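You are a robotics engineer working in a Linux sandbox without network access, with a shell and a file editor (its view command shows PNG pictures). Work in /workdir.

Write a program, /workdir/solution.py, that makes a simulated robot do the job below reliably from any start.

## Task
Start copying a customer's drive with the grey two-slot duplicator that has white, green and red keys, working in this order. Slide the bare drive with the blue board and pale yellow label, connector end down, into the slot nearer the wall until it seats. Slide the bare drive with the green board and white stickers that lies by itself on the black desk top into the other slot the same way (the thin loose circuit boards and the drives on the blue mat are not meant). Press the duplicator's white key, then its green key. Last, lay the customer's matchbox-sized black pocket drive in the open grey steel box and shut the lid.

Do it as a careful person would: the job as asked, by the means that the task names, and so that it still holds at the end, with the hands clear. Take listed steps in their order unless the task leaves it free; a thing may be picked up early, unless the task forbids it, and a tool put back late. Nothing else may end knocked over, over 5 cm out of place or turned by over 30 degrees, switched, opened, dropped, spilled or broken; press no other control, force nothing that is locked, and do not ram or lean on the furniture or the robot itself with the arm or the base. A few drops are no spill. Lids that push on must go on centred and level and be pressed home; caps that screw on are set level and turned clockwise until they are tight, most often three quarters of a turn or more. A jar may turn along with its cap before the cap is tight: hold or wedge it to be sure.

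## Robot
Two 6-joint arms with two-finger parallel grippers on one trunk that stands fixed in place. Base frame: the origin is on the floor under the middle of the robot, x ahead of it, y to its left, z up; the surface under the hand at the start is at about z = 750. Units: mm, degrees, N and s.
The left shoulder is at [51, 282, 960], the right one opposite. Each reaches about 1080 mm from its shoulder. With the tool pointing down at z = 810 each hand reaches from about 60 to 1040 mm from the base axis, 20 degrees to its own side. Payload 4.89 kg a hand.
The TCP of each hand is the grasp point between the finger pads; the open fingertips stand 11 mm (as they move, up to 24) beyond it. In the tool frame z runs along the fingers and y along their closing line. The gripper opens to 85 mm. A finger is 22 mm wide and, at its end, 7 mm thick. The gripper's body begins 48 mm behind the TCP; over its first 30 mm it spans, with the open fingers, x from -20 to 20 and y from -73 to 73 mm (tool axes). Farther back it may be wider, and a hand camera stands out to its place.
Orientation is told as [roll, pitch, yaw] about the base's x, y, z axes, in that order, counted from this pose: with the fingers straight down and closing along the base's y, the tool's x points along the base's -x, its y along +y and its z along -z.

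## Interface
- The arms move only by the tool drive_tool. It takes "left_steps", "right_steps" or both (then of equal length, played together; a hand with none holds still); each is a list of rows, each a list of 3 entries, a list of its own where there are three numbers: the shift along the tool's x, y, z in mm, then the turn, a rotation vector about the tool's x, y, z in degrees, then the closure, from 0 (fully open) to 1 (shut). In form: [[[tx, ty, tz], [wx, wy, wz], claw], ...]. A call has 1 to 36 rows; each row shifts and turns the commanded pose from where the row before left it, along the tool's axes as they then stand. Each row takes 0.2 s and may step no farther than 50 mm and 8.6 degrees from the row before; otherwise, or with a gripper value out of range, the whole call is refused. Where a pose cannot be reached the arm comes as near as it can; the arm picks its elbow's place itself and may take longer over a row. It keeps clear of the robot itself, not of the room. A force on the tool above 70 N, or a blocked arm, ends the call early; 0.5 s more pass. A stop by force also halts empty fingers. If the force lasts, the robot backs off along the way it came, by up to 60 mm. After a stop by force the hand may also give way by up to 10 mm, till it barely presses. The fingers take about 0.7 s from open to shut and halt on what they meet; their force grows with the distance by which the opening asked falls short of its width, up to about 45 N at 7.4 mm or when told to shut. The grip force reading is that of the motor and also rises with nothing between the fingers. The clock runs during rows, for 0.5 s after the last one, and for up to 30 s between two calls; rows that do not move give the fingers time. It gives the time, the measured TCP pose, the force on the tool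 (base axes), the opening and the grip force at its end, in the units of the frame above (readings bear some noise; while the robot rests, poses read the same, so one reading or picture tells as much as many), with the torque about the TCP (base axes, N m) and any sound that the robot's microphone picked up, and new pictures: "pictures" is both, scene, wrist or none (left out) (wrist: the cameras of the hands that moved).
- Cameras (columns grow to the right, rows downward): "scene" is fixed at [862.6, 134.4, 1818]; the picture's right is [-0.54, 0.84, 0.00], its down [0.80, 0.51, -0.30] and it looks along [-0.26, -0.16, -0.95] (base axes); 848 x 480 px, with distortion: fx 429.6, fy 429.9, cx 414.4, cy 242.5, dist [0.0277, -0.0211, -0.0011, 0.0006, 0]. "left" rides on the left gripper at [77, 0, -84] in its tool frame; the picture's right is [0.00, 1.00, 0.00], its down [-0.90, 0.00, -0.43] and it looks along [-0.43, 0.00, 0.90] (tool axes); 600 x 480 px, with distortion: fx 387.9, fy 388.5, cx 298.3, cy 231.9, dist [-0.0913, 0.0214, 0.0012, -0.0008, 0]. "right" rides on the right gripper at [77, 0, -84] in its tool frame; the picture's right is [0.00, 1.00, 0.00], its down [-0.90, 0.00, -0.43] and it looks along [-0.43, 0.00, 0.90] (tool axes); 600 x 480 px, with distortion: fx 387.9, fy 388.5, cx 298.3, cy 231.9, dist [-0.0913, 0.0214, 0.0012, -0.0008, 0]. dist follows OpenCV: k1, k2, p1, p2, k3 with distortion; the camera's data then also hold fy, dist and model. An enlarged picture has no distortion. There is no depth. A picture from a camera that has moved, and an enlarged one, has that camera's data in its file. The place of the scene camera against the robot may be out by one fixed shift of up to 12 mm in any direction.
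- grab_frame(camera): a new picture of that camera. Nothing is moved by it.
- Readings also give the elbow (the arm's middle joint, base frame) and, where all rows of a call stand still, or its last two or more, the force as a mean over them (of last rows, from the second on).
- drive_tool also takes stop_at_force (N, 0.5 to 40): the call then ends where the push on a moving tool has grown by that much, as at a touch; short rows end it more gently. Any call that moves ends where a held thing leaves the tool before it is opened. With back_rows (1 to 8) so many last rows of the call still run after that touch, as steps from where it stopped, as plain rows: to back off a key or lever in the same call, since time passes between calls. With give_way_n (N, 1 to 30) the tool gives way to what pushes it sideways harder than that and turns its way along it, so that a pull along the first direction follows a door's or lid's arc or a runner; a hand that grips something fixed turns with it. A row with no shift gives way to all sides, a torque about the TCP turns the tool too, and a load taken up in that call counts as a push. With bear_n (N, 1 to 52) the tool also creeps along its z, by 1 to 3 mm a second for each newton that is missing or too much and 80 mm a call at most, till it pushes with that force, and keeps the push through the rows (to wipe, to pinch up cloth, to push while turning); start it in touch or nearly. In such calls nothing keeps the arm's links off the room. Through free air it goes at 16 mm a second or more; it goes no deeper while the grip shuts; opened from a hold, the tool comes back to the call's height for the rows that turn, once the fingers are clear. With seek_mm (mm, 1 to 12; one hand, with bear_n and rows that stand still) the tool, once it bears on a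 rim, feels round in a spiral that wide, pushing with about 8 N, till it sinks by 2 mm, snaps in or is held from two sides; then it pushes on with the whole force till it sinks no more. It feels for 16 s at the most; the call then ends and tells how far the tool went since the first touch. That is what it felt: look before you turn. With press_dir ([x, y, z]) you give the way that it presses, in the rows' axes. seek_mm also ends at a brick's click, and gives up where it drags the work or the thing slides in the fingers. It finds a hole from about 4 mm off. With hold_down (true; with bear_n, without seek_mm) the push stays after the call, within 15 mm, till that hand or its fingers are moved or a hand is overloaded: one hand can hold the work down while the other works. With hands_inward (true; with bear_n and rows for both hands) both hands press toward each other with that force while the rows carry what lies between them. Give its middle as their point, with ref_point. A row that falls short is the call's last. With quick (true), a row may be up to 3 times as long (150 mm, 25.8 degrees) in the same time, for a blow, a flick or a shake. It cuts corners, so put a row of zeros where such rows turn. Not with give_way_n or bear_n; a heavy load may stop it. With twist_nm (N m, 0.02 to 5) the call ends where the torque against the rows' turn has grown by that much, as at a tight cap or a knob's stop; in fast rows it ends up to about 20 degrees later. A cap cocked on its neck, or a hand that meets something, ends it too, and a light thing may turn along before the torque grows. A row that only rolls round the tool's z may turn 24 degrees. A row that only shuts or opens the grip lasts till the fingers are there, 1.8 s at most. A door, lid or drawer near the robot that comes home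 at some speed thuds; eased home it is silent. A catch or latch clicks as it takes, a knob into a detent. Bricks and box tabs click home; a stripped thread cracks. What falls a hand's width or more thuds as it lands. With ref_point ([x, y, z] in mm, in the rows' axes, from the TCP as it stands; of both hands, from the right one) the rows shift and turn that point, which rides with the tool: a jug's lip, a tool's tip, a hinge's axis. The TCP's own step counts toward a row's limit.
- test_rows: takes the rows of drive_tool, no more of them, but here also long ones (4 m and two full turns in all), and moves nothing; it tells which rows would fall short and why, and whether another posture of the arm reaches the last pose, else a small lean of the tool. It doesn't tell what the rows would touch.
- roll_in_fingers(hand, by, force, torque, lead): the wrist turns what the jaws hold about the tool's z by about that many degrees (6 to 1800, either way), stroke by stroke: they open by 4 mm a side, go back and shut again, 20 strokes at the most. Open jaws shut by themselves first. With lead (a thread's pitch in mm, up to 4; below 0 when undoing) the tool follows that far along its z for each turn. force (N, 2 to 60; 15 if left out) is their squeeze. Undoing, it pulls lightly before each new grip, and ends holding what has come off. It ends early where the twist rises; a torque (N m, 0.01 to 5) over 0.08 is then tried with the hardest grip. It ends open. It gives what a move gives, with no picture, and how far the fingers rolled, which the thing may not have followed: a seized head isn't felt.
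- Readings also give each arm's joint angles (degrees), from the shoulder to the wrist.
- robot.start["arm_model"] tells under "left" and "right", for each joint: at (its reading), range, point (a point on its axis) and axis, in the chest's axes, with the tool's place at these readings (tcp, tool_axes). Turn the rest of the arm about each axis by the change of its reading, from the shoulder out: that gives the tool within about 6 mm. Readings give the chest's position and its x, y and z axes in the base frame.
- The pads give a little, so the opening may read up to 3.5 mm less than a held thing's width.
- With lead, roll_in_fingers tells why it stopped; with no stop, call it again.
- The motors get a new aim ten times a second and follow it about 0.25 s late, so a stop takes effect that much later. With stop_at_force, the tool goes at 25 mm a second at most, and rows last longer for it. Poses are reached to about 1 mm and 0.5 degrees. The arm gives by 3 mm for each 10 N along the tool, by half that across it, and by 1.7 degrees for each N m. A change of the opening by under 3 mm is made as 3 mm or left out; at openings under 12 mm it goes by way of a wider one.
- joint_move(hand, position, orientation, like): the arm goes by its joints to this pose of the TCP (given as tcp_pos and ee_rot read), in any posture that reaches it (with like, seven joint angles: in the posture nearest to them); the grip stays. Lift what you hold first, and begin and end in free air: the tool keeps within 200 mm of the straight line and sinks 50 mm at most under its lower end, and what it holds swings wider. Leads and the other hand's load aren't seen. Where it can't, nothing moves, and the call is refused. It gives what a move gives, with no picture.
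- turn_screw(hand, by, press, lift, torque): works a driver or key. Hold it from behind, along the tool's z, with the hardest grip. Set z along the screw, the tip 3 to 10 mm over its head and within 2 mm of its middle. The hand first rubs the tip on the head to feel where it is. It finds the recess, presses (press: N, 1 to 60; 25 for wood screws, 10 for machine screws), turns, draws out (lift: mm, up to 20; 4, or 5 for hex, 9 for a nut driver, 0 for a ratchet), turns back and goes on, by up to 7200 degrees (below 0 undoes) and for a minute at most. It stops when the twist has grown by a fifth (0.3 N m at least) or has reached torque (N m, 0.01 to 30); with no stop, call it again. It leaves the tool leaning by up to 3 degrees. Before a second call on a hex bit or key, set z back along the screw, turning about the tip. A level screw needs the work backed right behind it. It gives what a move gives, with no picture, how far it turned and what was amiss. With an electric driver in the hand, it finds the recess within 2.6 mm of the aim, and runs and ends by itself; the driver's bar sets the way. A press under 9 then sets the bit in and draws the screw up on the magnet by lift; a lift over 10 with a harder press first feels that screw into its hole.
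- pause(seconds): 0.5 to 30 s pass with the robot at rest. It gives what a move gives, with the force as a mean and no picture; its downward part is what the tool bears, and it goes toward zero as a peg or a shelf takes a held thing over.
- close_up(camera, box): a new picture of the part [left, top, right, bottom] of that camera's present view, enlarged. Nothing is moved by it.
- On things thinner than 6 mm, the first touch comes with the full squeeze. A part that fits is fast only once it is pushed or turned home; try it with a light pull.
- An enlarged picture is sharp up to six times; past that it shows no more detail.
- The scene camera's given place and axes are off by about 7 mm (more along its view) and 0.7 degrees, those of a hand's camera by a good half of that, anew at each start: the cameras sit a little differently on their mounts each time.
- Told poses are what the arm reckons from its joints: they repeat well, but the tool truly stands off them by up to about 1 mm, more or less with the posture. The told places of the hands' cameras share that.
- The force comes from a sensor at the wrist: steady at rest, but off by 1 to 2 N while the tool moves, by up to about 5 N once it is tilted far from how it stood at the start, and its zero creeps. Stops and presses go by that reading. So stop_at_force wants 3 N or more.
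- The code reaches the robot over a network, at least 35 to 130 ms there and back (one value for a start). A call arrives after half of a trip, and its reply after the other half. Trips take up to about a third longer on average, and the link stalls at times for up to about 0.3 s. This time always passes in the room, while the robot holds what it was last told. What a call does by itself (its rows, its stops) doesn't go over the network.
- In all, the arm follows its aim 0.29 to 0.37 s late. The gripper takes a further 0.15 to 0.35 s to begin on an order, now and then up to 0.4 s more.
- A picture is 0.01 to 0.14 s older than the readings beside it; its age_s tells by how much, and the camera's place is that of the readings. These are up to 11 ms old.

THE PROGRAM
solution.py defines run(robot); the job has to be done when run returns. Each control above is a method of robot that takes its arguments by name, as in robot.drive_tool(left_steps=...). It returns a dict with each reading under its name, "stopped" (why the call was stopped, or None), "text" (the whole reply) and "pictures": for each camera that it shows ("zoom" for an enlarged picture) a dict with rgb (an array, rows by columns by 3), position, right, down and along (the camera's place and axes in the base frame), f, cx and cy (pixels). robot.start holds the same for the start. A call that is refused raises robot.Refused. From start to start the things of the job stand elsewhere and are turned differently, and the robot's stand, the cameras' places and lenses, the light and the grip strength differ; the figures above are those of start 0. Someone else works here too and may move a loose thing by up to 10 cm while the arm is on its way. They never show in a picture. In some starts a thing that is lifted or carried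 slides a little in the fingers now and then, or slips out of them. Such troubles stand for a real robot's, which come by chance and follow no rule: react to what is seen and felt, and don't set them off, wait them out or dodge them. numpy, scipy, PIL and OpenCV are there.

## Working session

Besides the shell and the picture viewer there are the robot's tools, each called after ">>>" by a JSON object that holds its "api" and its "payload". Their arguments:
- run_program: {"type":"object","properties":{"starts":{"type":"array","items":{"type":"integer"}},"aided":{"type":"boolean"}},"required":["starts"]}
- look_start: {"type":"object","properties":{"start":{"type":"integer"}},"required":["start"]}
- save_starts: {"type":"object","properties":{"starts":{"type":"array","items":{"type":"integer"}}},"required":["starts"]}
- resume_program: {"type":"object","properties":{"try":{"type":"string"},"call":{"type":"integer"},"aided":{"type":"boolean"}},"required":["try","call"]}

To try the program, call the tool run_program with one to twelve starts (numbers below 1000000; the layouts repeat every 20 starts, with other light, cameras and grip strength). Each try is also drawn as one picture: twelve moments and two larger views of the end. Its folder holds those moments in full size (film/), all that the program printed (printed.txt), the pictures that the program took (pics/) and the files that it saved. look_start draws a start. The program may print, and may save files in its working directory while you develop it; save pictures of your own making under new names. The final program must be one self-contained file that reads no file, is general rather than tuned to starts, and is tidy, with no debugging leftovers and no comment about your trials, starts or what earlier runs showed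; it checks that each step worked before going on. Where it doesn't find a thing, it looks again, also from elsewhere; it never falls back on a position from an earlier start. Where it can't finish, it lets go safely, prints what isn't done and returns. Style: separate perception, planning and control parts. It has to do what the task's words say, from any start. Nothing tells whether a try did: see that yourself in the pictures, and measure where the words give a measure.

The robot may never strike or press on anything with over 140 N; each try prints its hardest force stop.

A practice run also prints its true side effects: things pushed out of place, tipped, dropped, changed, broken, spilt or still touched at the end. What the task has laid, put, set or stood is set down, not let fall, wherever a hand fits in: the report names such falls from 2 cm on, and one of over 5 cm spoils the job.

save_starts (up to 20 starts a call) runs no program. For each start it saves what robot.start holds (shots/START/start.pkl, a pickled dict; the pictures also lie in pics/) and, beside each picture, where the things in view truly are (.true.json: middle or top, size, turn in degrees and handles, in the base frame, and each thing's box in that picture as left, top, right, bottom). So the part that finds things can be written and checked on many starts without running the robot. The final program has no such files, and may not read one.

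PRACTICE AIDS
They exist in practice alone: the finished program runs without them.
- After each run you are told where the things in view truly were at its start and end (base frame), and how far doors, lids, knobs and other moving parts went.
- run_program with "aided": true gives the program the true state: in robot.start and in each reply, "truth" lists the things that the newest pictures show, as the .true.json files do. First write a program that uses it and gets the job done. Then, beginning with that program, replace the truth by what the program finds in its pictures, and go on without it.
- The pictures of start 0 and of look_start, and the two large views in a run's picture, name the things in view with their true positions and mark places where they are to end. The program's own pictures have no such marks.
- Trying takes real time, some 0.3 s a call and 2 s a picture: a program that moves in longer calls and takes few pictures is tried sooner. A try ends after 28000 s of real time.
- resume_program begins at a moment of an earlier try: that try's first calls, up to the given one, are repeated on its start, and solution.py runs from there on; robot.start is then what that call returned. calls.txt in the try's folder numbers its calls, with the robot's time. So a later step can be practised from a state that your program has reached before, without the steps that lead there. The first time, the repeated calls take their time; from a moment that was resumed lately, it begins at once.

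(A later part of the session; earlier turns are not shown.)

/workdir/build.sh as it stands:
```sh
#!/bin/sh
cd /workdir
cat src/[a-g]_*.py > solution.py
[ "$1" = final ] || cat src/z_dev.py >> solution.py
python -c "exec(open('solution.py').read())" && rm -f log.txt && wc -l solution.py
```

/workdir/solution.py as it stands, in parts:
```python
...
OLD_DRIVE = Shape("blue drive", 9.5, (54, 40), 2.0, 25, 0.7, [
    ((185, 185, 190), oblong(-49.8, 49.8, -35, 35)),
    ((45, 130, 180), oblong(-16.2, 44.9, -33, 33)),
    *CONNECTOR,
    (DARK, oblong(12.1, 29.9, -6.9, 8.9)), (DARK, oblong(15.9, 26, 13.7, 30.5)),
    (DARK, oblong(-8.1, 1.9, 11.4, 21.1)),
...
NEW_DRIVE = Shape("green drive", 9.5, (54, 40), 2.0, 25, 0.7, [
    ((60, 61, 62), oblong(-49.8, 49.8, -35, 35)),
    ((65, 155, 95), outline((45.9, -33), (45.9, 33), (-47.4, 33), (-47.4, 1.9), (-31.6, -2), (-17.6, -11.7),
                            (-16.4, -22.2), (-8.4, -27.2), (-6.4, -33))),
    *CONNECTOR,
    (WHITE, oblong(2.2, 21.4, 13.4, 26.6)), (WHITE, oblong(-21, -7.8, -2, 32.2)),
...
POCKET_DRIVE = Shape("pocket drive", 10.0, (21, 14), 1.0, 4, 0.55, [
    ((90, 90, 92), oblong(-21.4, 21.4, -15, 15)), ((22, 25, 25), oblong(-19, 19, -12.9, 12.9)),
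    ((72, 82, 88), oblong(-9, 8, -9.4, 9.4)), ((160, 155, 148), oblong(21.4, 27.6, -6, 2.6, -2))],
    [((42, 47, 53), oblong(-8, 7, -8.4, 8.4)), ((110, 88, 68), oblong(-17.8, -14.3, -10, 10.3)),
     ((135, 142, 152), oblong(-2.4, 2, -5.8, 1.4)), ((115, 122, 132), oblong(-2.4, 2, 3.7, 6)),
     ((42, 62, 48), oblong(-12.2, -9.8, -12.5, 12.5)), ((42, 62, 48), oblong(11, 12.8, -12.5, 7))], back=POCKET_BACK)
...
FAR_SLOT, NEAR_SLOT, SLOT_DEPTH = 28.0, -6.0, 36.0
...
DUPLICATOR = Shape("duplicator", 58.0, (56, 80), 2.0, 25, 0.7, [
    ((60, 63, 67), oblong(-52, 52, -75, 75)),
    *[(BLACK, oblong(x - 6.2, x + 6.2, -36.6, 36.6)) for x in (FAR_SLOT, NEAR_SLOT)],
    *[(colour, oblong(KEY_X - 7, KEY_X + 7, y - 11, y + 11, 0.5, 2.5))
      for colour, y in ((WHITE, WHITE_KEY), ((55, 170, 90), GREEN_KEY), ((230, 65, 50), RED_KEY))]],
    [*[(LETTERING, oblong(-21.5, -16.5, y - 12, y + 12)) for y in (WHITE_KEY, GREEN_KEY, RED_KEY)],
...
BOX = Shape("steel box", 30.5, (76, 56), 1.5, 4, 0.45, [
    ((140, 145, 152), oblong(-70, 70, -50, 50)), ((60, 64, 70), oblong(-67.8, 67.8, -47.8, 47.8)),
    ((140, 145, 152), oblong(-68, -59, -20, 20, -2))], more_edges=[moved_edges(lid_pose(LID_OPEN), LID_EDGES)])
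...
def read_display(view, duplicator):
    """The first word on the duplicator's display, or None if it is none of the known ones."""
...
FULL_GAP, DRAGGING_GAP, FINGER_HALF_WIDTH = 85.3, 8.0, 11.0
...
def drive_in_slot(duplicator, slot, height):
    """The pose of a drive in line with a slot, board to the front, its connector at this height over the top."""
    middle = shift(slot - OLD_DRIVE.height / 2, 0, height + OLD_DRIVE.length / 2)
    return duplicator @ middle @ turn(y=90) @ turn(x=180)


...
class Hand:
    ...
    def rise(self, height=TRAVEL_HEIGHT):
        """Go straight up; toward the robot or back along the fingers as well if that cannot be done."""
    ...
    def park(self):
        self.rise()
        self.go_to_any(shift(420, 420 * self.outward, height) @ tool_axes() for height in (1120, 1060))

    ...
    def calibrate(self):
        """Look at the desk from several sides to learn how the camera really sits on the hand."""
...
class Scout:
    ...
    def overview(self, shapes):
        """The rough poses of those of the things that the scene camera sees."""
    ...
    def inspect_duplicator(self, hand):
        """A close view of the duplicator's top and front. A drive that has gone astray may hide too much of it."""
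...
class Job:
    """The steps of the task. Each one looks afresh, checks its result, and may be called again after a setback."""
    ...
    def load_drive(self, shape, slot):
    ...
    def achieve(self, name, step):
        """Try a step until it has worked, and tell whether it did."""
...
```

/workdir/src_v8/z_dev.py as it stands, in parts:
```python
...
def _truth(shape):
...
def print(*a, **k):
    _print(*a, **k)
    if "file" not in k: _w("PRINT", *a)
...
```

```bash
cd /workdir && cat src/g_job.py
```

```text
class Scout:
    """Points the cameras at things and notes on the desk where they are."""
    SCENE_TILES = ((950, 0), (700, 0), (420, -40))
    SWEEP = ((800, -60), (800, 140), (1000, 50), (600, -120), (600, 120), (400, -120), (400, 100))

    def __init__(self, robot, desk):
        self.robot, self.desk = robot, desk
        self.missed = []  # The poses at which a close look did not show what had been found there.

    def overview(self, shapes):
        """The rough poses of those of the things that the scene camera sees."""
        whole = View(self.robot.start["pictures"]["scene"])
        found = {}
        for tile in self.SCENE_TILES:
            missing = [shape for shape in shapes if shape not in found]
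            if missing:
                middle = np.array([*tile, DESK])
                pixel, radius = whole.project(middle), 250 * whole.scale(middle)
                box = np.clip([pixel - radius, pixel + radius], 0, whole.rgb.shape[1::-1]).astype(int)
                view = View(self.robot.close_up(camera="scene", box=box.ravel().tolist())["pictures"]["zoom"])
                poses = {shape: locate(view, shape, tile, 270, FROM_AFAR) for shape in missing}
                found.update({shape: pose for shape, pose in poses.items() if pose is not None})
        return found

    def leads(self, hand, shape):
        """Places to look for a thing, the likeliest first. Where it fell is viewed from all sides, and closely."""
        if shape in self.desk.last_seen:
            yield [self.desk[shape][:2, 3]]
        if shape in self.desk.left_at:
            place, height = self.desk.left_at[shape], min(TRAVEL_HEIGHT, DESK + 2.7 * shape.length)
            yield [place]
            yield from ([place, yaw, height] for yaw in (0, 60, -60, 120, -120, 180))
        hand.park()
        yield from ([pose[:2, 3]] for pose in self.overview([shape]).values())
        yield from ([place] for place in self.SWEEP)

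    def find(self, hand, shape):
        """Search for a thing, and note and give its pose."""
        handled = shape in self.desk.left_at
        covers = obstacles_of(BOX, self.desk[BOX]) if handled and BOX in self.desk.last_seen else []
        for place, *slant in self.leads(hand, shape):
            with suppress(NoWay):
                view = hand.survey(place, *slant)
                pose = (locate_fallen if handled else locate)(view, shape, place, 190)
                if pose is not None and not is_hidden(covers, carry(pose, shape.corners).mean(axis=0), view):
                    self.desk.note(shape, pose)
                    return self.desk[shape]
        if shape.back and shape in self.desk.last_seen:
            self.desk.left_at[shape] = self.desk.last_seen.pop(shape)[:2, 3]
        raise Setback(f"the {shape.name} was not found")

    def find_again(self, hand, shape):
        """Note the exact pose of a loose thing that should still be where it was last seen.

        If a new search has found it just where it was missed before, it is only hard to see from close by.
        """
        check = confirm_fallen if shape in self.desk.left_at else confirm
        pose = confirm_about(check, hand.look(), shape, self.desk[shape])
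        if pose is not None:
            self.desk.note(shape, pose)
        elif not any(is_near(self.desk[shape], missed, 6, 10) for missed in self.missed):
            self.missed.append(self.desk[shape])
            raise Setback(f"the {shape.name} is not to be seen where it was")

    def see_duplicator(self, view, steep=False):
        """Note the duplicator's pose as it appears in a view in which drives may hide parts of it.

        Only a steep view is searched to the sides as well; in a slanted one, keys and lettering run together.
        """
        top = DESK + DUPLICATOR.height
        for shape in self.desk.last_seen.keys() & {OLD_DRIVE, NEW_DRIVE}:
            corners = carry(self.desk[shape], 1.05 * shape.corners)
            if corners[:, 2].max() > top:
                view.hide(np.maximum(corners, [-np.inf, -np.inf, top]))
        sought = view, DUPLICATOR, self.desk[DUPLICATOR], (20, 20, 4, 0.3, 0.3, 10)
        pose = confirm_about(confirm, *sought) if steep else confirm(*sought, expected=True)[0]
        if pose is None:
            raise Setback("the duplicator is no longer where it was")
        self.desk.last_seen[DUPLICATOR] = level(pose[:3, 3], yaw_of(pose))

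    def inspect_duplicator(self, hand):
        """A close view of the duplicator's top and front. A drive that has gone astray may hide too much of it."""
        for attempt in range(3):
            if attempt == 2 or DUPLICATOR not in self.desk.last_seen:
                self.find(hand, DUPLICATOR)
            duplicator = self.desk[DUPLICATOR]
            post = viewpoint(carry(duplicator, (-15, 0, 5)), tool_axes(yaw_of(duplicator), 28), 220)
            hand.rise(post[2, 3])
            hand.set_out(Plan([at_height(post, height), post])
                         for height in (max(post[2, 3], hand.pose[2, 3]), TRAVEL_HEIGHT))
            with suppress(Setback):
                self.see_duplicator(hand.look(), steep=True)
                return hand.view()
            pose = locate(hand.view(), DUPLICATOR, duplicator[:2, 3], 120, expected=True)
            if pose is not None and not is_near(pose, duplicator, 4, 3):
                self.desk.relocate_duplicator(pose)
            elif self.desk.left_at:
                return hand.view()
        raise Setback("the duplicator cannot be made out")

    def look_into_slots(self, hand, shape):
        """The slot in which a drive stands and how far above its seat, or None and 0."""
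        view = self.inspect_duplicator(hand)
        duplicator = self.desk[DUPLICATOR]
        for slot in (NEAR_SLOT, FAR_SLOT) if shape in self.desk.left_at else ():
            view.hide(carry(duplicator, block((-52, slot - 6), (-75, 75), (-DUPLICATOR.height, 1))))
            guesses = [drive_in_slot(duplicator, slot, height) for height in np.arange(-SLOT_DEPTH, 0, 3.0)]
            pose = locate_drive_near(view, shape, guesses)
            if pose is not None and any(is_near(pose, guess, 6, 8) for guess in guesses):
                standoff = pose[2, 3] - guesses[0][2, 3]
                self.desk.note(shape, raised(guesses[0], standoff))
                return slot, standoff
        return None, 0.0

    def look_at_box(self, hand):
        """A view of the whole box and its lid from above."""
        hand.rise()
        hand.go_to_any(box_lookouts(self.desk[BOX]))
        return hand.look()

    def inspect_box(self, hand):
        """A view of the open box from above, and the angle of its lid."""
        for attempt in range(3):
            if attempt == 2 or BOX not in self.desk.last_seen:
                self.find(hand, BOX)
            view, before = self.look_at_box(hand), self.desk[BOX]
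            box = locate(view, BOX, before[:2, 3], 120, expected=True)
            if box is not None:
                self.desk.note(BOX, box)
                angle = lid_angle(view, box)
                if angle is not None and is_near(box, before, 25, 15):
                    return view, angle
        raise Setback("the open box cannot be made out")

    def sees_box_shut(self, hand):
        return locate(self.look_at_box(hand), SHUT_BOX, self.desk[BOX][:2, 3], 120) is not None


class Job:
    """The steps of the task. Each one looks afresh, checks its result, and may be called again after a setback."""
    ATTEMPTS = 12

    def __init__(self, robot):
        self.robot, self.desk = robot, Desk()
        self.scout = Scout(robot, self.desk)
        self.left, self.right = Hand(robot, "left", self.desk), Hand(robot, "right", self.desk)
        self.first_surroundings = None  # Those of the box, before the pocket drive was handled.

    # Picking things up

    def take(self, hand, shape, plans):
        """Lift a thing by the first of these plans that can be followed, and give the onward poses of that plan."""
        hand.open_to(OPEN_GAPS[shape])
        grip, onward = hand.set_out(plans, upto=2).choice
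        if abs(grip.tilt) < 90:  # From its end, the camera sees too little of a thing's face.
            self.scout.find_again(hand, shape)
        if lies_flat(shape, self.desk[shape]):
            hand.move(backed_off(grasp(shape, self.desk[shape], grip, OPEN_GAPS[shape]), 35))
            self.scout.find_again(hand, shape)
        try:
            hand.grip(shape, grip)
        except HemmedIn:
            hindrances = [hand.find_hindrance()] if lies_flat(shape, self.desk[shape]) else []
            self.drag_free(hand, shape, self.scout.find(hand, shape), hindrances)
            raise
        hand.move(raised(hand.pose, 12), stride=6.0)
        return onward

    def drag_free(self, hand, shape, pose, hindrances=()):
        """Slide a thing that the fingers cannot get at a little way toward the clear place before the duplicator."""
        hand.open_to(DRAGGING_GAP)
        obstacles = [*self.desk.obstacles(apart_from=shape), *hindrances]
        plans = drag_plans(shape, pose, staging_place(self.desk[DUPLICATOR]), obstacles)
        touch, end = hand.set_out(plans, upto=2, may_touch=shape).further
        self.desk.left_at[shape] = end[:2, 3]
        hand.drag(touch, end)

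    def swing_drive(self, first, *later):
        """Bring the drive that was just lifted low over the desk to above the first pose, and see how it sits."""
        hand = self.left
        further = [holding(hand.load, pose) for pose in later]
        hand.set_out(Plan(route, further) for lift in DRIVE_LIFTS
                     for route in low_routes(hand.load, hand.pose, [first], lift))
        hand.see_load(hand.look())

    def rearrange(self, shape):
        """Set a drive that cannot be taken straight to its slot down in a handier way."""
        hand, pose, obstacles = self.left, self.desk[shape], self.desk.obstacles(apart_from=shape)

        def has_room(place, grip):
            load = gripped(shape, grip)
            return Room(obstacles, hand.outward, OPEN_GAPS[shape], load).admits(holding(load, place))

        plans = (plan for place in better_places(self.desk.duplicator, pose) for grip in ALL_GRIPS
                 if has_room(place, grip) for plan in grip_plans(shape, pose, grip, [place, place]))
        try:
            onward = self.take(hand, shape, plans)
        except NoWay:
            self.drag_free(hand, shape, self.scout.find(hand, shape))
            raise
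        self.swing_drive(*onward)
        hand.set_down(onward[0])
        hand.rise()

    # The drives

    def fetch_drive(self, shape, slot):
        """Take a drive from the desk, turn it, stand it upright and bring it over its slot."""
        hand = self.left
        self.scout.find(hand, shape)
        for _ in range(5):
            plans = (plan for grip in SLOT_GRIPS for plan in
                     grip_plans(shape, self.desk[shape], grip, way_into_slot(self.desk[DUPLICATOR], slot, grip)))
            try:
                onward = self.take(hand, shape, plans)
            except NoWay:
                self.rearrange(shape)
            else:
                self.swing_drive(*onward)
                hand.move(*(holding(hand.load, pose) for pose in onward[1:3]))
                return
        raise Setback(f"the {shape.name} cannot be taken")

    def regrip(self, shape):
        """Take hold of a drive that stands in a slot."""
        hand = self.left
        hand.open_to(OPEN_GAPS[shape])
        plans = (plan for grip in SLOT_GRIPS for plan in grip_plans(shape, self.desk[shape], grip))
        grip, _ = hand.set_out(plans, upto=2).choice
        hand.grip(shape, grip)

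    def enter_slot(self, slot):
        """Line the held drive up with the slot by sight and lower its end into it."""
        hand = self.left

        def tool(height, ahead=0.0, aside=0.0):
            return holding(hand.load, drive_in_slot(self.desk[DUPLICATOR] @ shift(y=aside), slot + ahead, height))

        def line_up():
            for _ in range(3):
                view = hand.look()
                hand.see_load(view)
                self.scout.see_duplicator(view)
                if is_near(at_height(hand.pose, tool(0)[2, 3]), tool(0), 3, 2):
                    break
                hand.move(tool(12), stride=10.0)

        for miss in ((0, 0), (0, 0), (1.5, 0), (-1.5, 0), (0, 1.5), (0, -1.5), (3, 0), (-3, 0)):
            line_up()
            hand.move(tool(7, *miss))
            hand.move(tool(4, *miss))
            if not hand.feel(tool(-10, *miss), force=4, stride=1.0):
                return
            hand.move(raised(hand.pose, 12), stride=4.0)
        raise Setback(f"the {hand.load.shape.name} does not enter its slot")

    def push_home(self, slot):
        """Push the held drive straight down until it bears, and let go of it."""
        hand = self.left
        seat = at_height(hand.pose, holding(hand.load, drive_in_slot(self.desk[DUPLICATOR], slot, -SLOT_DEPTH))[2, 3])
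        if hand.pose[2, 3] < seat[2, 3] + 8 or not hand.feel(raised(seat, 6), force=10, stride=2.0):
            hand.feel(raised(seat, -18), force=12, stride=1.0)
        hand.let_go()

    def load_drive(self, shape, slot):
        hand = self.left
        found, standoff = self.scout.look_into_slots(hand, shape)
        if found == slot and standoff < 2:
            return
        if found is None:
            self.fetch_drive(shape, slot)
        else:
            self.regrip(shape)
        if found not in (None, slot):
            hand.move(*(holding(hand.load, drive_in_slot(self.desk[DUPLICATOR], place, 16)) for place in (found, slot)),
                      stride=4.0)
        if found != slot:
            self.enter_slot(slot)
        self.push_home(slot)
        found, standoff = self.scout.look_into_slots(hand, shape)
        if found != slot or standoff >= 2:
            raise Setback(f"the {shape.name} is not seated")

    # The keys

    def press_key(self, key, before, after):
        """Press a key if the display reads as it should before, and see that it then reads as it should after."""
        hand = self.left
        view = self.scout.inspect_duplicator(hand)
        if read_display(view, self.desk[DUPLICATOR]) == before:
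            hand.open_to(0)
            hand.move(raised(key_touch(self.desk.duplicator, key), 35))
            self.scout.see_duplicator(hand.look())
            touch = key_touch(self.desk.duplicator, key)
            hand.move(raised(touch, 8), stride=10.0)
            hand.feel(raised(touch, -10), force=9, stride=1.0)
            hand.move(raised(touch, 25), stride=10.0)
            view = self.scout.inspect_duplicator(hand)
        word = read_display(view, self.desk[DUPLICATOR])
        if word not in after:
            raise Setback(f"the display reads {word or 'no known word'}")

    # The box

    def view_of_box(self):
        view, _ = self.scout.inspect_box(self.right)
        return view, self.desk[BOX]

    def pocket_drive_is_stowed(self):
        return pocket_drive_in(*self.view_of_box()) > 0

    def pull_off_walls(self):
        """If the pocket drive has fallen against a wall of the box, pull it away, so that it comes to lie flat."""
        view, box = self.view_of_box()
        if pocket_drive_in(view, box) > 0.9:
            return
        pose = newly_at_walls(box, self.first_surroundings, surroundings(view, box))
        if pose is not None and np.linalg.norm(pose[:2, 3] - self.desk.left_at[POCKET_DRIVE]) < 120:
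            with suppress(Setback):
                self.drag_free(self.right, POCKET_DRIVE, pose)

    def take_pocket_drive(self):
        hand, shape = self.right, POCKET_DRIVE
        pose = self.scout.find(hand, shape)
        plans = (plan for grip in handiest_grips(shape, pose) for plan in grip_plans(shape, pose, grip))
        try:
            self.take(hand, shape, plans)
        except NoWay:
            self.drag_free(hand, shape, self.scout.find(hand, shape))
            raise

    def stow_pocket_drive(self):
        if POCKET_DRIVE in self.desk.left_at:
            self.pull_off_walls()
            if self.pocket_drive_is_stowed():
                return
        else:
            self.first_surroundings = surroundings(*self.view_of_box())
        self.take_pocket_drive()
        hand, box = self.right, self.desk[BOX]
        try:
            laid = hand.set_out(box_plans(hand.load, hand.pose, box), upto=-1).choice
        except NoWay:
            hand.dead_ends.append(hand.trail[0])
            raise
        if has_moved(hand.look(), BOX, box):
            raise Setback("the box is no longer where it was")
        hand.set_down(laid)
        if not self.pocket_drive_is_stowed():
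            raise Setback("the pocket drive is not in the box")

    def shut_lid(self):
        hand = self.right
        if self.scout.sees_box_shut(hand):
            return
        _, angle = self.scout.inspect_box(hand)
        hand.open_to(LID_GAP)
        first, *arc, last, free, clear = hand.set_out(lid_plans(self.desk[BOX], angle)).further
        hand.move(first @ shift(z=-32))
        if has_moved(hand.look(), BOX, self.desk[BOX]):
            raise Setback("the box is no longer where it was")
        if hand.feel(first, force=4, stride=2.0) or hand.feel(*arc, force=10):
            hand.move(hand.pose @ shift(z=-50), stride=10.0)
            raise Setback("the fingers met something at the lid")
        hand.move(last, stride=1.5)
        hand.move(free, stride=0.8)
        hand.move(clear, stride=10.0)
        if not self.scout.sees_box_shut(hand):
            raise Setback("the lid is not shut")

    # The whole

    def prepare(self):
        self.right.park()
        self.left.park()
        self.desk.last_seen.update(self.scout.overview([DUPLICATOR, OLD_DRIVE, NEW_DRIVE, POCKET_DRIVE, BOX]))
        self.left.calibrate()

    def change_hands(self):
        self.left.park()
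        self.right.calibrate()

    def free_hands(self):
        """Put back what is still held, or else set it down where it is, and get the hands up."""
        for hand in (self.left, self.right):
            with suppress(Setback, self.robot.Refused):
                if hand.load:
                    hand.put_back()
            with suppress(Setback, self.robot.Refused):
                if hand.load:
                    hand.feel(at_height(hand.pose, DESK), force=6)
                    hand.let_go()
                hand.rise()

    def achieve(self, name, step):
        """Try a step until it has worked, and tell whether it did."""
        for hand in (self.left, self.right):
            hand.dead_ends.clear()
        for _ in range(self.ATTEMPTS):
            try:
                step()
                return True
            except Exception as setback:  # A refused call or an unusable picture is a setback as well.
                print(f"Setback while trying to {name}: {setback}")
                self.free_hands()
        return False

    def withdraw(self):
        for hand in (self.left, self.right):
            with suppress(Setback, self.robot.Refused):
                hand.park()


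def run(robot):
    job = Job(robot)
    steps = [("look over the desk", job.prepare),
             ("seat the blue drive in the far slot", lambda: job.load_drive(OLD_DRIVE, FAR_SLOT)),
             ("seat the green drive in the near slot", lambda: job.load_drive(NEW_DRIVE, NEAR_SLOT)),
             ("press the white key", lambda: job.press_key(WHITE_KEY, "STANDBY", ["READY"])),
             ("press the green key", lambda: job.press_key(GREEN_KEY, "READY", ["CLONING", "CLONED"])),
             ("change hands", job.change_hands),
             ("lay the pocket drive in the box", job.stow_pocket_drive),
             ("shut the lid", job.shut_lid)]
    while steps and job.achieve(*steps[0]):
        steps.pop(0)
    job.withdraw()
    print("Not done: " + "; ".join(name for name, _ in steps) if steps else "All steps are done.")
```

```bash
cd /workdir && ls runs/048_start700/pics | grep png | tr '\n' ' '; echo; wc -l runs/048_start700/calls.txt; sed -n 150,330p runs/048_start700/calls.txt | cut -c1-110 | grep -v test_rows | head -120; cat src/z_dev.py; cat dev/res3.py; cat dev/monkey.py; cat dev/show.py; cat dev/lg.sh
```

```text
000_left.png 000_right.png 000_scene.png 005_zoom.png 006_zoom.png 008_zoom.png 013_left.png 017_left.png 020_left.png 024_left.png 027_left.png 031_left.png 035_left.png 041_left.png 052_left.png 054_left.png 067_left.png 070_left.png 084_left.png 088_left.png 093_left.png 103_left.png 106_left.png 125_left.png 131_left.png 153_left.png 155_left.png 166_left.png 178_left.png 180_left.png 192_left.png 201_left.png 207_left.png 241_left.png 260_left.png 265_left.png 299_left.png 318_left.png 323_left.png 328_left.png 349_left.png 354_left.png 358_left.png 379_left.png 384_left.png 389_left.png 410_left.png 415_left.png 419_left.png 431_left.png 436_left.png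 465_left.png 484_left.png 489_left.png 523_left.png 541_left.png 547_left.png 576_left.png 595_left.png 600_left.png 629_left.png 
605 runs/048_start700/calls.txt
151 252.4 s drive_tool
152 253.4 s drive_tool
153 255.0 s drive_tool
154 255.9 s drive_tool
155 258.4 s drive_tool
156 261.6 s drive_tool
157 262.6 s drive_tool
158 263.5 s drive_tool
159 265.7 s drive_tool
160 266.8 s drive_tool
162 274.9 s drive_tool
163 275.9 s drive_tool
164 276.8 s drive_tool
165 280.1 s drive_tool
166 281.7 s drive_tool
167 283.4 s drive_tool
168 285.2 s drive_tool
170 286.6 s drive_tool
172 288.9 s drive_tool
173 289.9 s drive_tool
175 291.7 s drive_tool
177 293.6 s drive_tool
178 294.6 s drive_tool
179 298.2 s drive_tool
196 301.6 s drive_tool
210 305.5 s drive_tool
211 306.4 s drive_tool
212 312.7 s drive_tool
213 314.9 s drive_tool
214 316.0 s drive_tool
221 318.1 s drive_tool
222 321.3 s drive_tool
223 323.4 s drive_tool
224 325.2 s drive_tool
226 327.1 s drive_tool
228 328.9 s drive_tool
229 329.9 s drive_tool
231 332.0 s drive_tool
233 333.8 s drive_tool
234 334.8 s drive_tool
235 340.2 s drive_tool
252 343.6 s drive_tool
266 347.3 s drive_tool
267 348.3 s drive_tool
268 354.1 s drive_tool
269 356.3 s drive_tool
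270 357.4 s drive_tool
277 359.6 s drive_tool
278 362.5 s drive_tool
279 364.7 s drive_tool
280 366.5 s drive_tool
282 368.3 s drive_tool
284 370.2 s drive_tool
285 371.1 s drive_tool
287 373.1 s drive_tool
289 374.9 s drive_tool
290 375.9 s drive_tool
291 380.9 s drive_tool
293 383.1 s drive_tool
294 384.1 s drive_tool
295 390.4 s drive_tool
296 392.9 s drive_tool
297 394.2 s drive_tool
304 396.0 s drive_tool
305 398.6 s drive_tool
306 400.4 s drive_tool
307 402.1 s drive_tool
311 404.3 s drive_tool
313 406.3 s drive_tool
314 407.3 s drive_tool
316 409.4 s drive_tool
318 411.3 s drive_tool
319 412.3 s drive_tool
320 417.5 s drive_tool
322 419.4 s drive_tool
323 420.3 s drive_tool
324 426.7 s drive_tool
325 429.0 s drive_tool
326 430.5 s drive_tool


# ---- development logging (not part of the final program)
import pickle, traceback, sys, os, time, random
np.set_printoptions(precision=1, suppress=True, linewidth=220)
_LOG = open("log.txt", "w")
_S = dict(n=0, p=0, truth={}, pics=[], drop=None)
def _w(*a): print(*a, file=_LOG, flush=True)
def _stack():
    fr = sys._getframe(); names = []; hand = None
    while fr:
        if isinstance(fr.f_locals.get("self"), Hand) and hand is None: hand = fr.f_locals["self"]
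        if fr.f_code.co_name not in ("_stack", "call", "call1", "play", "hold_still", "run", "_run", "<lambda>", "wrap", "<module>", "_run_code", "achieve", "go_to_any", "_run_module_as_main"): names.append(fr.f_code.co_name)
        fr = fr.f_back
    return names, hand
class _Robot:
    def __init__(s, r):
        s.r = r; s.start = r.start; s.Refused = r.Refused; s.note(r.start)
        if "scene" not in s.start["pictures"]: s.start = dict(s.start, pictures=s.grab_frame(camera="scene")["pictures"])
    def note(s, r):
        for t in r.get("truth") or []: _S["truth"][t["name"] + ("" if "centre" in t else "_top")] = t
    def __getattr__(s, name):
        def call1(**kw):
            _S["n"] += 1
            r = getattr(s.r, name)(**kw); s.note(r)
            if r.get("pictures"): _S["p"] += 1
            if name == "drive_tool":
                k = "left" if "left_steps" in kw else "right"
                ex = [x for x in r["text"].split("\n") if not x.startswith(("left_", "right_", "chest", "t:", "stopped", "truth", "hardest", "stops so")) and "joints allow" not in x and "picture" not in x]
                names, _ = _stack()
                if "look" not in names[:2] or r["stopped"]: _w(f"#{_S['n']} t{r['t']:.0f} {k[0]} {'<'.join(names[:3])} n{len(kw[k+'_steps'])}", np.array(r[k + "_tcp_pos"]), np.array(r[k + "_ee_rot"]), "F", np.array(r.get(k + "_mean force", r[k + "_ft_force"])),
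                   *(("M", 100 * np.array(r[k + "_moment"])) if "find_hindrance" in names or r["stopped"] else ()), "gap", r[k + "_finger_gap"], r[k + "_grip_force"], ("STOP " + r["stopped"][8:60]) if r["stopped"] else "", *[x[:90] for x in ex])
            elif name == "test_rows" and "every row is in reach" not in r: _w(f"#{_S['n']} test", r["text"][28:110])
            return r
        def call(**kw):
            d = _S["drop"]
            if d and name == "drive_tool":
                names, hand = _stack(); key = hand.side + "_steps"
                if hand.load and hand.load.shape is d[0] and d[1] in names[:3] and "look" not in names and len(kw[key]) >= d[3]:
                    _S["drop"] = _S["more"].pop(0) if _S.get("more") else None
                    k = max(1, int(d[2] * len(kw[key])) if d[2] > 0 else len(kw[key]) + d[2]); z = [0., 0., 0.]
                    k = min(k, 30); opened = max(0., 1 - (hand.gap + 7) / FULL_GAP)
                    later = [[a, b, opened] for a, b, _ in kw[key][k:k + 4]]; later += [[z, z, opened]] * (2 - len(later))
                    _w("DROP", d[0].name, d[1], k, "of", len(kw[key]))
                    r = call1(**{key: kw[key][:k] + later + [[z, z, kw[key][0][2]]] * 1})
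                    return dict(r, stopped="stopped: the held thing left the tool")
            return call1(**kw)
        return call
def _truth(shape):
    T = _S["truth"]
    try:
        if shape in (OLD_DRIVE, NEW_DRIVE):
            t = T["old customer drive" if shape is OLD_DRIVE else "new blank drive"]
            return level([*t["centre"][:2], 759.5], t["yaw"] - 90) if t["tilt"] < 3 and t["centre"][2] < 757 else (t["centre"], t["yaw"], t["tilt"])
        if shape is POCKET_DRIVE:
            t = T["small pocket drive"]; return level([*t["centre"][:2], t["centre"][2] + 5], t["yaw"] + 90) @ shift(-4) if t["tilt"] < 3 else (t["centre"], t["yaw"], t["tilt"])
        if shape is DUPLICATOR:
            t = T["duplicator's target bay_top"]; return level([*t["top"][:2], 808], t["yaw"] + 90) @ shift(6)
        if shape is BOX:
            t = T["steel drive box_top"]; return level([*t["top"][:2], 780.5], t["yaw"] + 90) @ shift(-7)
    except KeyError: return None
_confirm = confirm
def confirm(view, shape, guess, freedom=ON_DESK, expected=False):
    pose, score = _confirm(view, shape, guess, freedom, expected)
    if pose is not None or sys._getframe(1).f_code.co_name not in ("<genexpr>", "search", "confirm_fallen") or expected and sys._getframe(1).f_code.co_name == "confirm_fallen":
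        face, over = shape.face_toward(view, guess)
        f = fit(view, face.edges, fit(view, face.edges, guess @ over, freedom, 5.).pose, freedom, 2.); T = _truth(shape); P = f.pose @ over
        _w("   ", f"p{_S['p']}", face.name, "OK" if pose is not None else "NO", f"like {likeness(view, face, f.pose):.2f} sup {f.support:.2f} shown {f.shown:.2f}",
           *(("err", step_between(T, P)) if isinstance(T, np.ndarray) else ("mid", carry(P, (0, 0, -4.75)), "X", P[:3, 0] * 57.3, "Z", P[:3, 2] * 57.3, "true", T)))
        _S["pics"].append((_S["p"], face.name, guess, f.pose, np.packbits(view.clear), view.pose))
    return pose, score
def _logged(name):
    f = globals()[name]
    def wrap(*a, **k):
        r = f(*a, **k); _w("    ", name, "->", r); return r
    globals()[name] = wrap
for _n in ("calibrate_mount", "lid_angle", "read_display", "pocket_drive_in", "has_moved", "is_hidden"): _logged(_n)
_nb = newly_at_walls
def newly_at_walls(*a):
    r = _nb(*a); _w("     newly_at_walls", None if r is None else r[:3, 3], _S["truth"].get("small pocket drive")); return r
_fh = Hand.find_hindrance
def _find_hindrance(self):
    r = _fh(self); _w("     hindrance", r.pose[:3, 3], yaw_of(r.pose)); return r
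Hand.find_hindrance = _find_hindrance
_see_load = Hand.see_load
def see_load(self, view):
    before = self.load.pose; _see_load(self, view); _w("     slid", step_between(before, self.load.pose))
Hand.see_load = see_load
_survey = Hand.survey
def survey(self, place, *a):
    v = _survey(self, place, *a); _S.setdefault("surveys", []).append((_S["p"], np.array(place), np.packbits(v.clear), v.pose, dict(_S["truth"]))); return v
Hand.survey = survey
_take = Hand.grip
def _grip(self, shape, grip):
    _w("    ", shape.name, grip); return _take(self, shape, grip)
Hand.grip = _grip
_print = print
def print(*a, **k):
    _print(*a, **k)
    if "file" not in k: _w("PRINT", *a)
_run = run
def run(robot):
    try: _run(_Robot(robot))
    except Exception: _w(traceback.format_exc()); _print(traceback.format_exc()[-600:])
    pickle.dump(_S["pics"], open("fits.pkl", "wb")); pickle.dump(_S.get("surveys", []), open("surveys.pkl", "wb"))

def _run(robot):
    job = Job(robot)
    def prep():
        job.right.rise(); job.right.park(); job.left.park()
        job.desk.last_seen.update(job.scout.overview([DUPLICATOR, OLD_DRIVE, NEW_DRIVE, BOX])); job.right.calibrate()
        job.first_surroundings = surroundings(*job.view_of_box())
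        job.desk.left_at[POCKET_DRIVE] = np.array([480., 90.])
    job.achieve("prep", prep)
    job.ATTEMPTS = 8
    print("stow", job.achieve("stow", job.stow_pocket_drive))

def _run(robot):
    rnd = random.Random(str(robot.start["left_tcp_pos"]) + str(robot.start["pictures"]["scene"]["position"]))
    shape = rnd.choice([OLD_DRIVE, NEW_DRIVE])
    phase = rnd.choice(["fetch_drive"] * 4 + ["enter_slot"] * 2 + ["swing_drive"])
    _S["drop"] = (shape, phase, rnd.uniform(0.7 if phase == "swing_drive" else 0.2, 1.0), 1 if phase == "enter_slot" else 8)
    print("monkey", shape.name, phase, round(_S["drop"][2], 2))
    job = Job(robot)
    steps = [("look", job.prepare), ("blue", lambda: job.load_drive(OLD_DRIVE, FAR_SLOT)), ("green", lambda: job.load_drive(NEW_DRIVE, NEAR_SLOT))][:2 if shape is OLD_DRIVE else 3]
    job.ATTEMPTS = 8
    while steps and job.achieve(*steps[0]): steps.pop(0)
    print("left", [s[0] for s in steps], read_display(job.scout.inspect_duplicator(job.left), job.desk[DUPLICATOR]))
# show.py run n1 n2 ... : pictures of these calls with the fitted edges
exec(open('dev/ev.py').read())
import json,os
from PIL import Image
def load(run,n):
    fs=[f for f in sorted(glob.glob(f'{run}/pics/*.png'),key=lambda f:int(os.path.basename(f).split('_')[0])) if not os.path.basename(f).startswith('000')][n-1:]
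    p=json.load(open(fs[0][:-4]+'.json'));p['rgb']=np.array(Image.open(fs[0]).convert('RGB'));return p
def view_of(run,n,pose=None,clear=None):
    v=View(load(run,n))
    if pose is not None:v.pose=pose
    if clear is not None:v.clear=np.unpackbits(clear).reshape(v.clear.shape)
    return v
SH={s.name:s for s in(OLD_DRIVE,NEW_DRIVE,POCKET_DRIVE,DUPLICATOR,BOX,COVER,POCKET_BACK,SHUT_BOX)}
if __name__=='__main__':
    run=glob.glob('runs/'+sys.argv[1]+'*')[0];F=pickle.load(open(run+'/fits.pkl','rb'));ims=[]
    for n in map(int,sys.argv[2:]):
        im=load(run,n)['rgb'].copy()
        for m,name,g,p,c,vp in F:
            if m==n:
                v=view_of(run,n,vp,c);im=draw(v,SH[name].edges,p,im)
                im[(v.clear-cv2.erode(v.clear,np.ones((3,3))))>0]=255,255,0
        cv2.putText(im,str(n),(5,20),0,.7,(255,255,0),2);ims.append(cv2.resize(im,(600,480)) if im.shape[1]!=600 else im)
    c=min(3,len(ims));ims+=[ims[0]*0]*(-len(ims)%c)
    cv2.imwrite('pics/a.png',np.vstack([np.hstack(ims[i:i+c]) for i in range(0,len(ims),c)])[...,::-1])
#!/bin/sh
# condensed log: lg.sh RUN [from] [to]
sed -n "${2:-1},${3:-9999}p" runs/$1*/log.txt | cut -c1-175 | grep -vE "is_hidden|open_to|set_out<(rise|survey|calibrate|inspect_dup|park)|duplicator OK|drive NO like 0.[0-4]|move<grip|move<let_go" | awk '/ test /{n++; if(n>1) next} !/ test /{if(n>1) print "   ..." n " tests"; n=0} /^    p/{if($1==last) next; last=$1} {print}'
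```

```bash
cd /workdir && python - <<'E'
import cv2,numpy as np
ns=[153,155,166,178,180,192,201,207,241,260,265,299,328,354,358,389,415,419,431,629]
ims=[]
for n in ns:
    im=cv2.imread(f'runs/048_start700/pics/{n:03d}_left.png');im=cv2.resize(im,(400,320));cv2.putText(im,str(n),(5,20),0,.7,(0,255,255),2);ims.append(im)
cv2.imwrite('pics/a.png',np.vstack([np.hstack(ims[i:i+5]) for i in range(0,20,5)]))
E
```

```text
(no output)
```

View /workdir/pics/a.png

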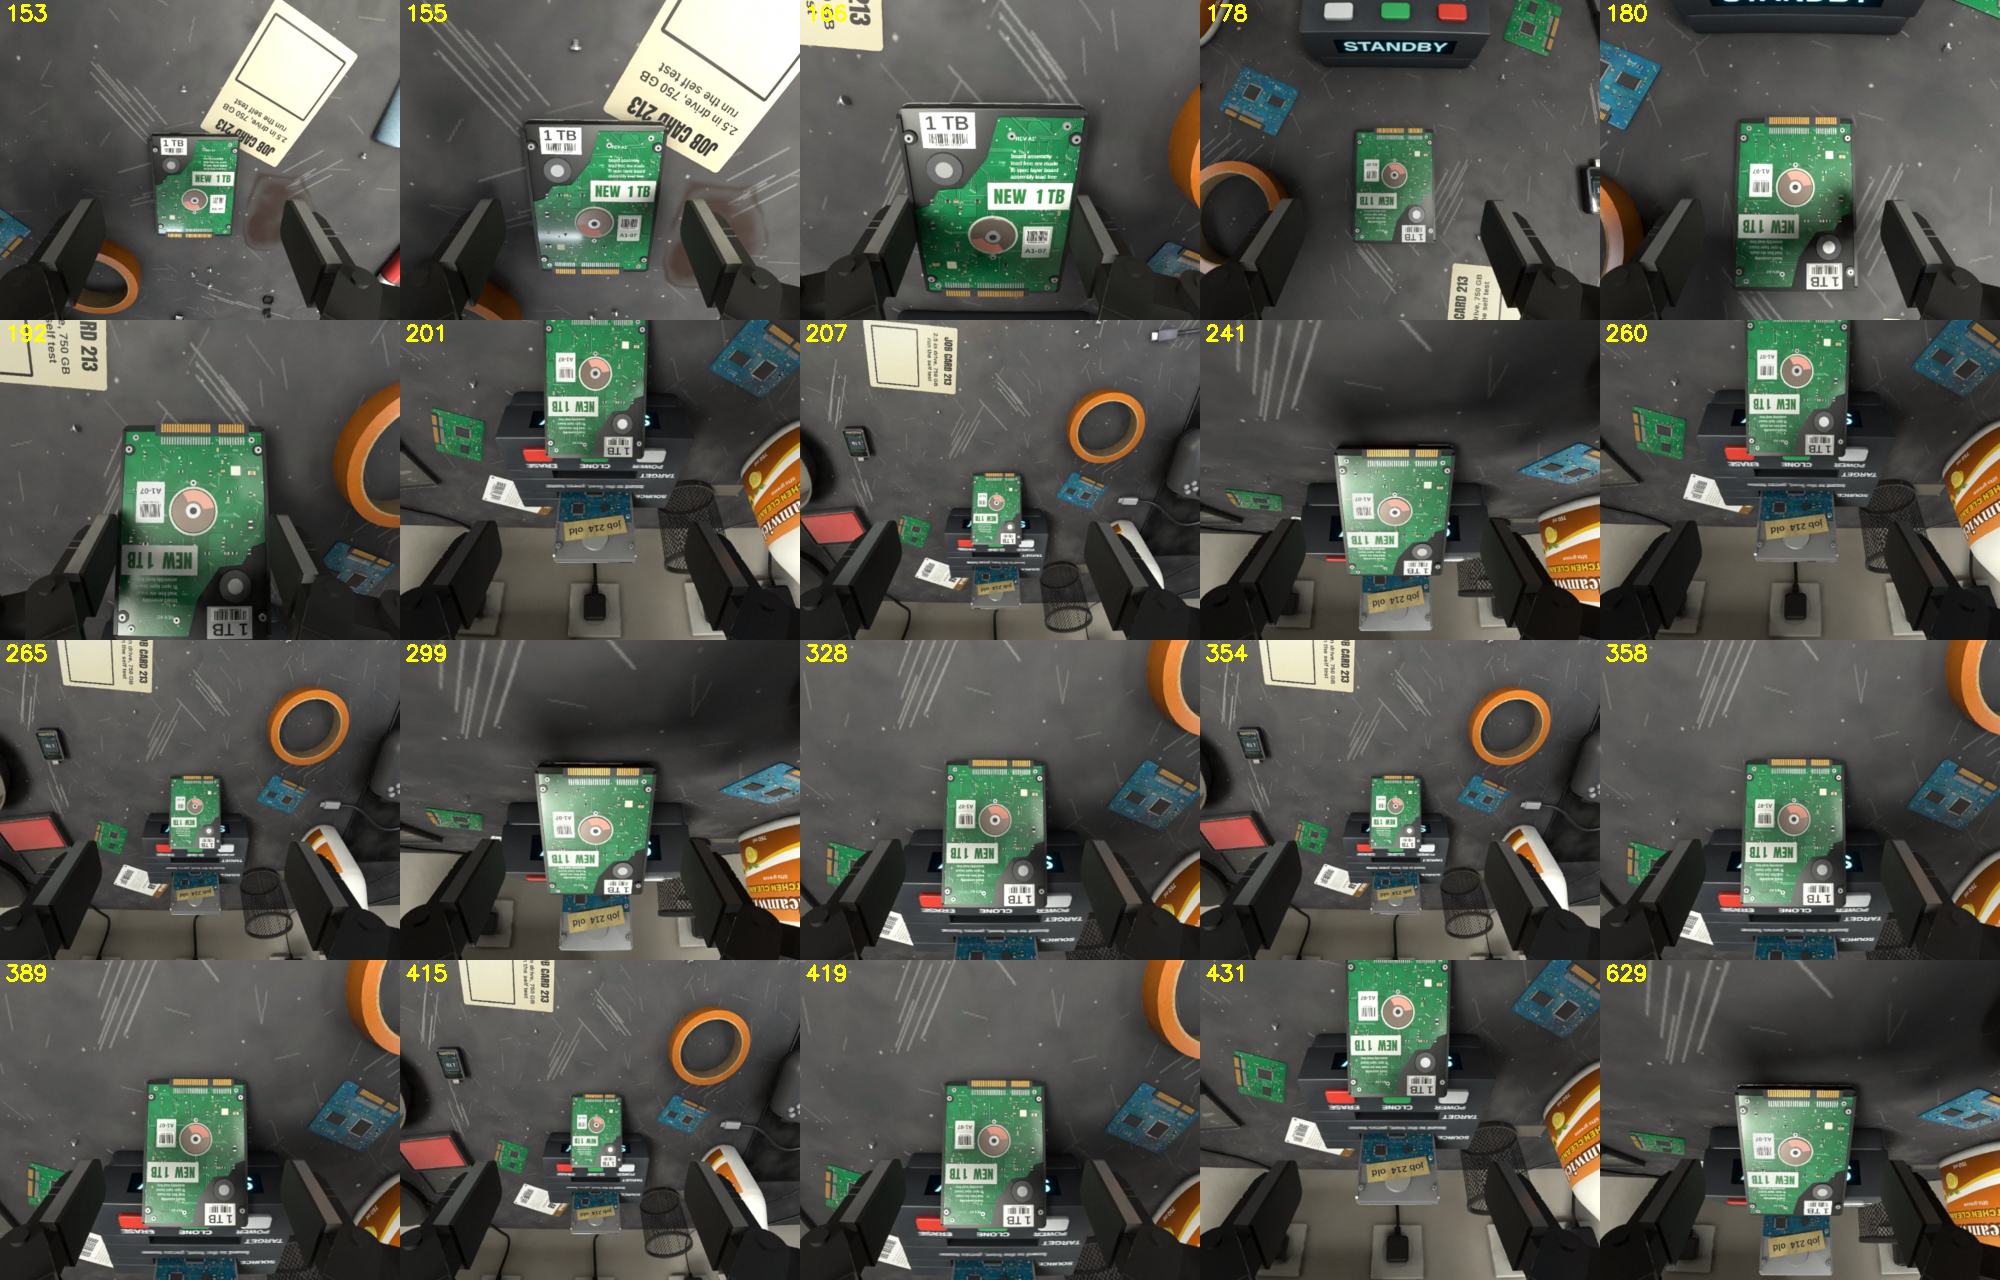

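```bash
cd /workdir && cat > dev/res4.py <<'E'

def _run(robot):
    job = Job(robot)
    def prep():
        job.left.asked_gap = FULL_GAP
        job.left.rise(); job.left.park()
        job.desk.last_seen.update(job.scout.overview([DUPLICATOR, POCKET_DRIVE, BOX])); job.left.calibrate()
        job.desk.last_seen.setdefault(DUPLICATOR, _truth(DUPLICATOR))
        job.scout.inspect_duplicator
        job.desk.left_at[OLD_DRIVE] = np.array([1040., 50.])
        job.desk.last_seen[OLD_DRIVE] = drive_in_slot(job.desk.duplicator, FAR_SLOT, -SLOT_DEPTH)
        job.desk.left_at[NEW_DRIVE] = np.array([930., 50.])
    job.achieve("prep", prep)
    job.ATTEMPTS = 3
    print("green", job.achieve("green", lambda: job.load_drive(NEW_DRIVE, NEAR_SLOT)))
    print(read_display(job.scout.inspect_duplicator(job.left), job.desk[DUPLICATOR]))
E
./build.sh; cat dev/res4.py >> solution.py; sed -n 160,182p runs/048_start700/calls.txt
```

```text
1845 solution.py
160 266.8 s drive_tool
161 267.0 s test_rows
162 274.9 s drive_tool
163 275.9 s drive_tool
164 276.8 s drive_tool
165 280.1 s drive_tool
166 281.7 s drive_tool
167 283.4 s drive_tool
168 285.2 s drive_tool
169 285.3 s test_rows
170 286.6 s drive_tool
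171 286.8 s test_rows
172 288.9 s drive_tool
173 289.9 s drive_tool
174 290.4 s test_rows
175 291.7 s drive_tool
176 291.9 s test_rows
177 293.6 s drive_tool
178 294.6 s drive_tool
179 298.2 s drive_tool
180 298.4 s test_rows
181 298.5 s test_rows
182 298.6 s test_rows
```

>>> {"api": "resume_program", "payload": {"try": "048_start700", "call": 172, "aided": true}}

```text
start 700: the program ran to its end; ended at 494 s after 142 calls; force stops 0; side effects: none; picture: runs/049_start700/film.png
truly, at the start (base frame, mm): old customer drive middle [850.0, 50.0, 755.0], turned 90.0 degrees; duplicator's source bay top [1048.0, 50.0, 772.0], turned -90.0 degrees; new blank drive middle [690.0, 90.0, 755.0], turned 90.0 degrees; duplicator's target bay top [1014.0, 50.0, 772.0], turned -90.0 degrees; duplicator power key middle [985.0, 94.0, 809.0], slid to -0.0 (shut 0.0, open 2.0); duplicator clone key middle [985.0, 50.0, 809.0], slid to -0.0 (shut 0.0, open 2.0); small pocket drive middle [854.0, -140.0, 755.0], turned -90.0 degrees; steel drive box top [420.0, -107.0, 753.0], turned 176.0 degrees; steel box lid middle [414.0, -195.0, 854.0], turned to 110.0 degrees (shut 0.0, open 110.0); box lock screw middle [408.0, -208.0, 898.0], turned to -0.0 degrees (shut 0.0, open 90.0); black adapter plug middle [545.0, 244.0, 754.0], turned -160.0 degrees; black rubber bumper middle [620.0, 180.0, 753.0], turned -60.0 degrees; black rubber bumper middle [632.0, 158.0, 753.0], turned 10.0 degrees; free grey cable end middle [677.0, 245.0, 753.0], turned 172.0 degrees; mouse menu button middle [625.0, 422.0, 787.0], slid to -0.0 (shut 0.0, open 1.0); second grey cable end middle [712.0, 245.0, 753.0], turned -170.0 degrees
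truly, at the end (base frame, mm): old customer drive middle [1048.0, 50.0, 822.0], turned -90.0 degrees; duplicator's source bay top [1048.0, 50.0, 772.0], turned -90.0 degrees; new blank drive middle [1013.0, 49.0, 822.0], turned -90.0 degrees; duplicator's target bay top [1014.0, 50.0, 772.0], turned -90.0 degrees; duplicator power key middle [985.0, 94.0, 809.0], slid to -0.0 (shut 0.0, open 2.0); duplicator clone key middle [985.0, 50.0, 809.0], slid to -0.0 (shut 0.0, open 2.0); small pocket drive middle [854.0, -140.0, 755.0], turned -90.0 degrees; steel drive box top [420.0, -107.0, 753.0], turned 176.0 degrees; steel box lid middle [414.0, -195.0, 854.0], turned to 110.0 degrees (shut 0.0, open 110.0); duplicator erase key middle [985.0, 6.0, 809.0], slid to -0.0 (shut 0.0, open 2.0); drive duplicator middle [1020.0, 50.0, 779.0], turned -90.0 degrees; stray screw middle [960.0, -55.0, 752.0], turned -15.0 degrees; loose blue drive board middle [935.0, 182.0, 751.0], turned -114.0 degrees; stray screw middle [810.0, -25.0, 752.0], turned -70.0 degrees; loose green drive board middle [1025.0, -95.0, 751.0], turned -22.0 degrees; amber tape roll middle [825.0, 190.0, 759.0], turned -90.0 degrees
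truly, parts that move: duplicator power key slides from 0 (shut) to 2 (open) mm: -0 at the start, -0 to -0 on the way, -0 at the end; duplicator clone key slides from 0 (shut) to 2 (open) mm: -0 at the start, -0 to -0 on the way, -0 at the end; steel box lid turns from 0 (shut) to 110 (open) degrees: 110 at the start, 110 to 110 on the way, 110 at the end; box lock screw turns from 0 (shut) to 90 (open) degrees: -0 at the start, -0 to -0 on the way, -0 at the end; mouse menu button slides from 0 (shut) to 1 (open) mm: -0 at the start, -0 to -0 on the way, -0 at the end; kitchen scale tare button slides from 0 (shut) to 2 (open) mm: -0 at the start, -0 to -0 on the way, -0 at the end; mouse main button slides from 0 (shut) to 1 (open) mm: -0 at the start, -0 to -0 on the way, -0 at the end; keyboard right arrow key slides from 0 (shut) to 3 (open) mm: -0 at the start, -0 to -0 on the way, -0 at the end
Setback while trying to green: the left hand has no way to its goal
Setback while trying to green: the left hand has no way to its goal
green True
STANDBY
```

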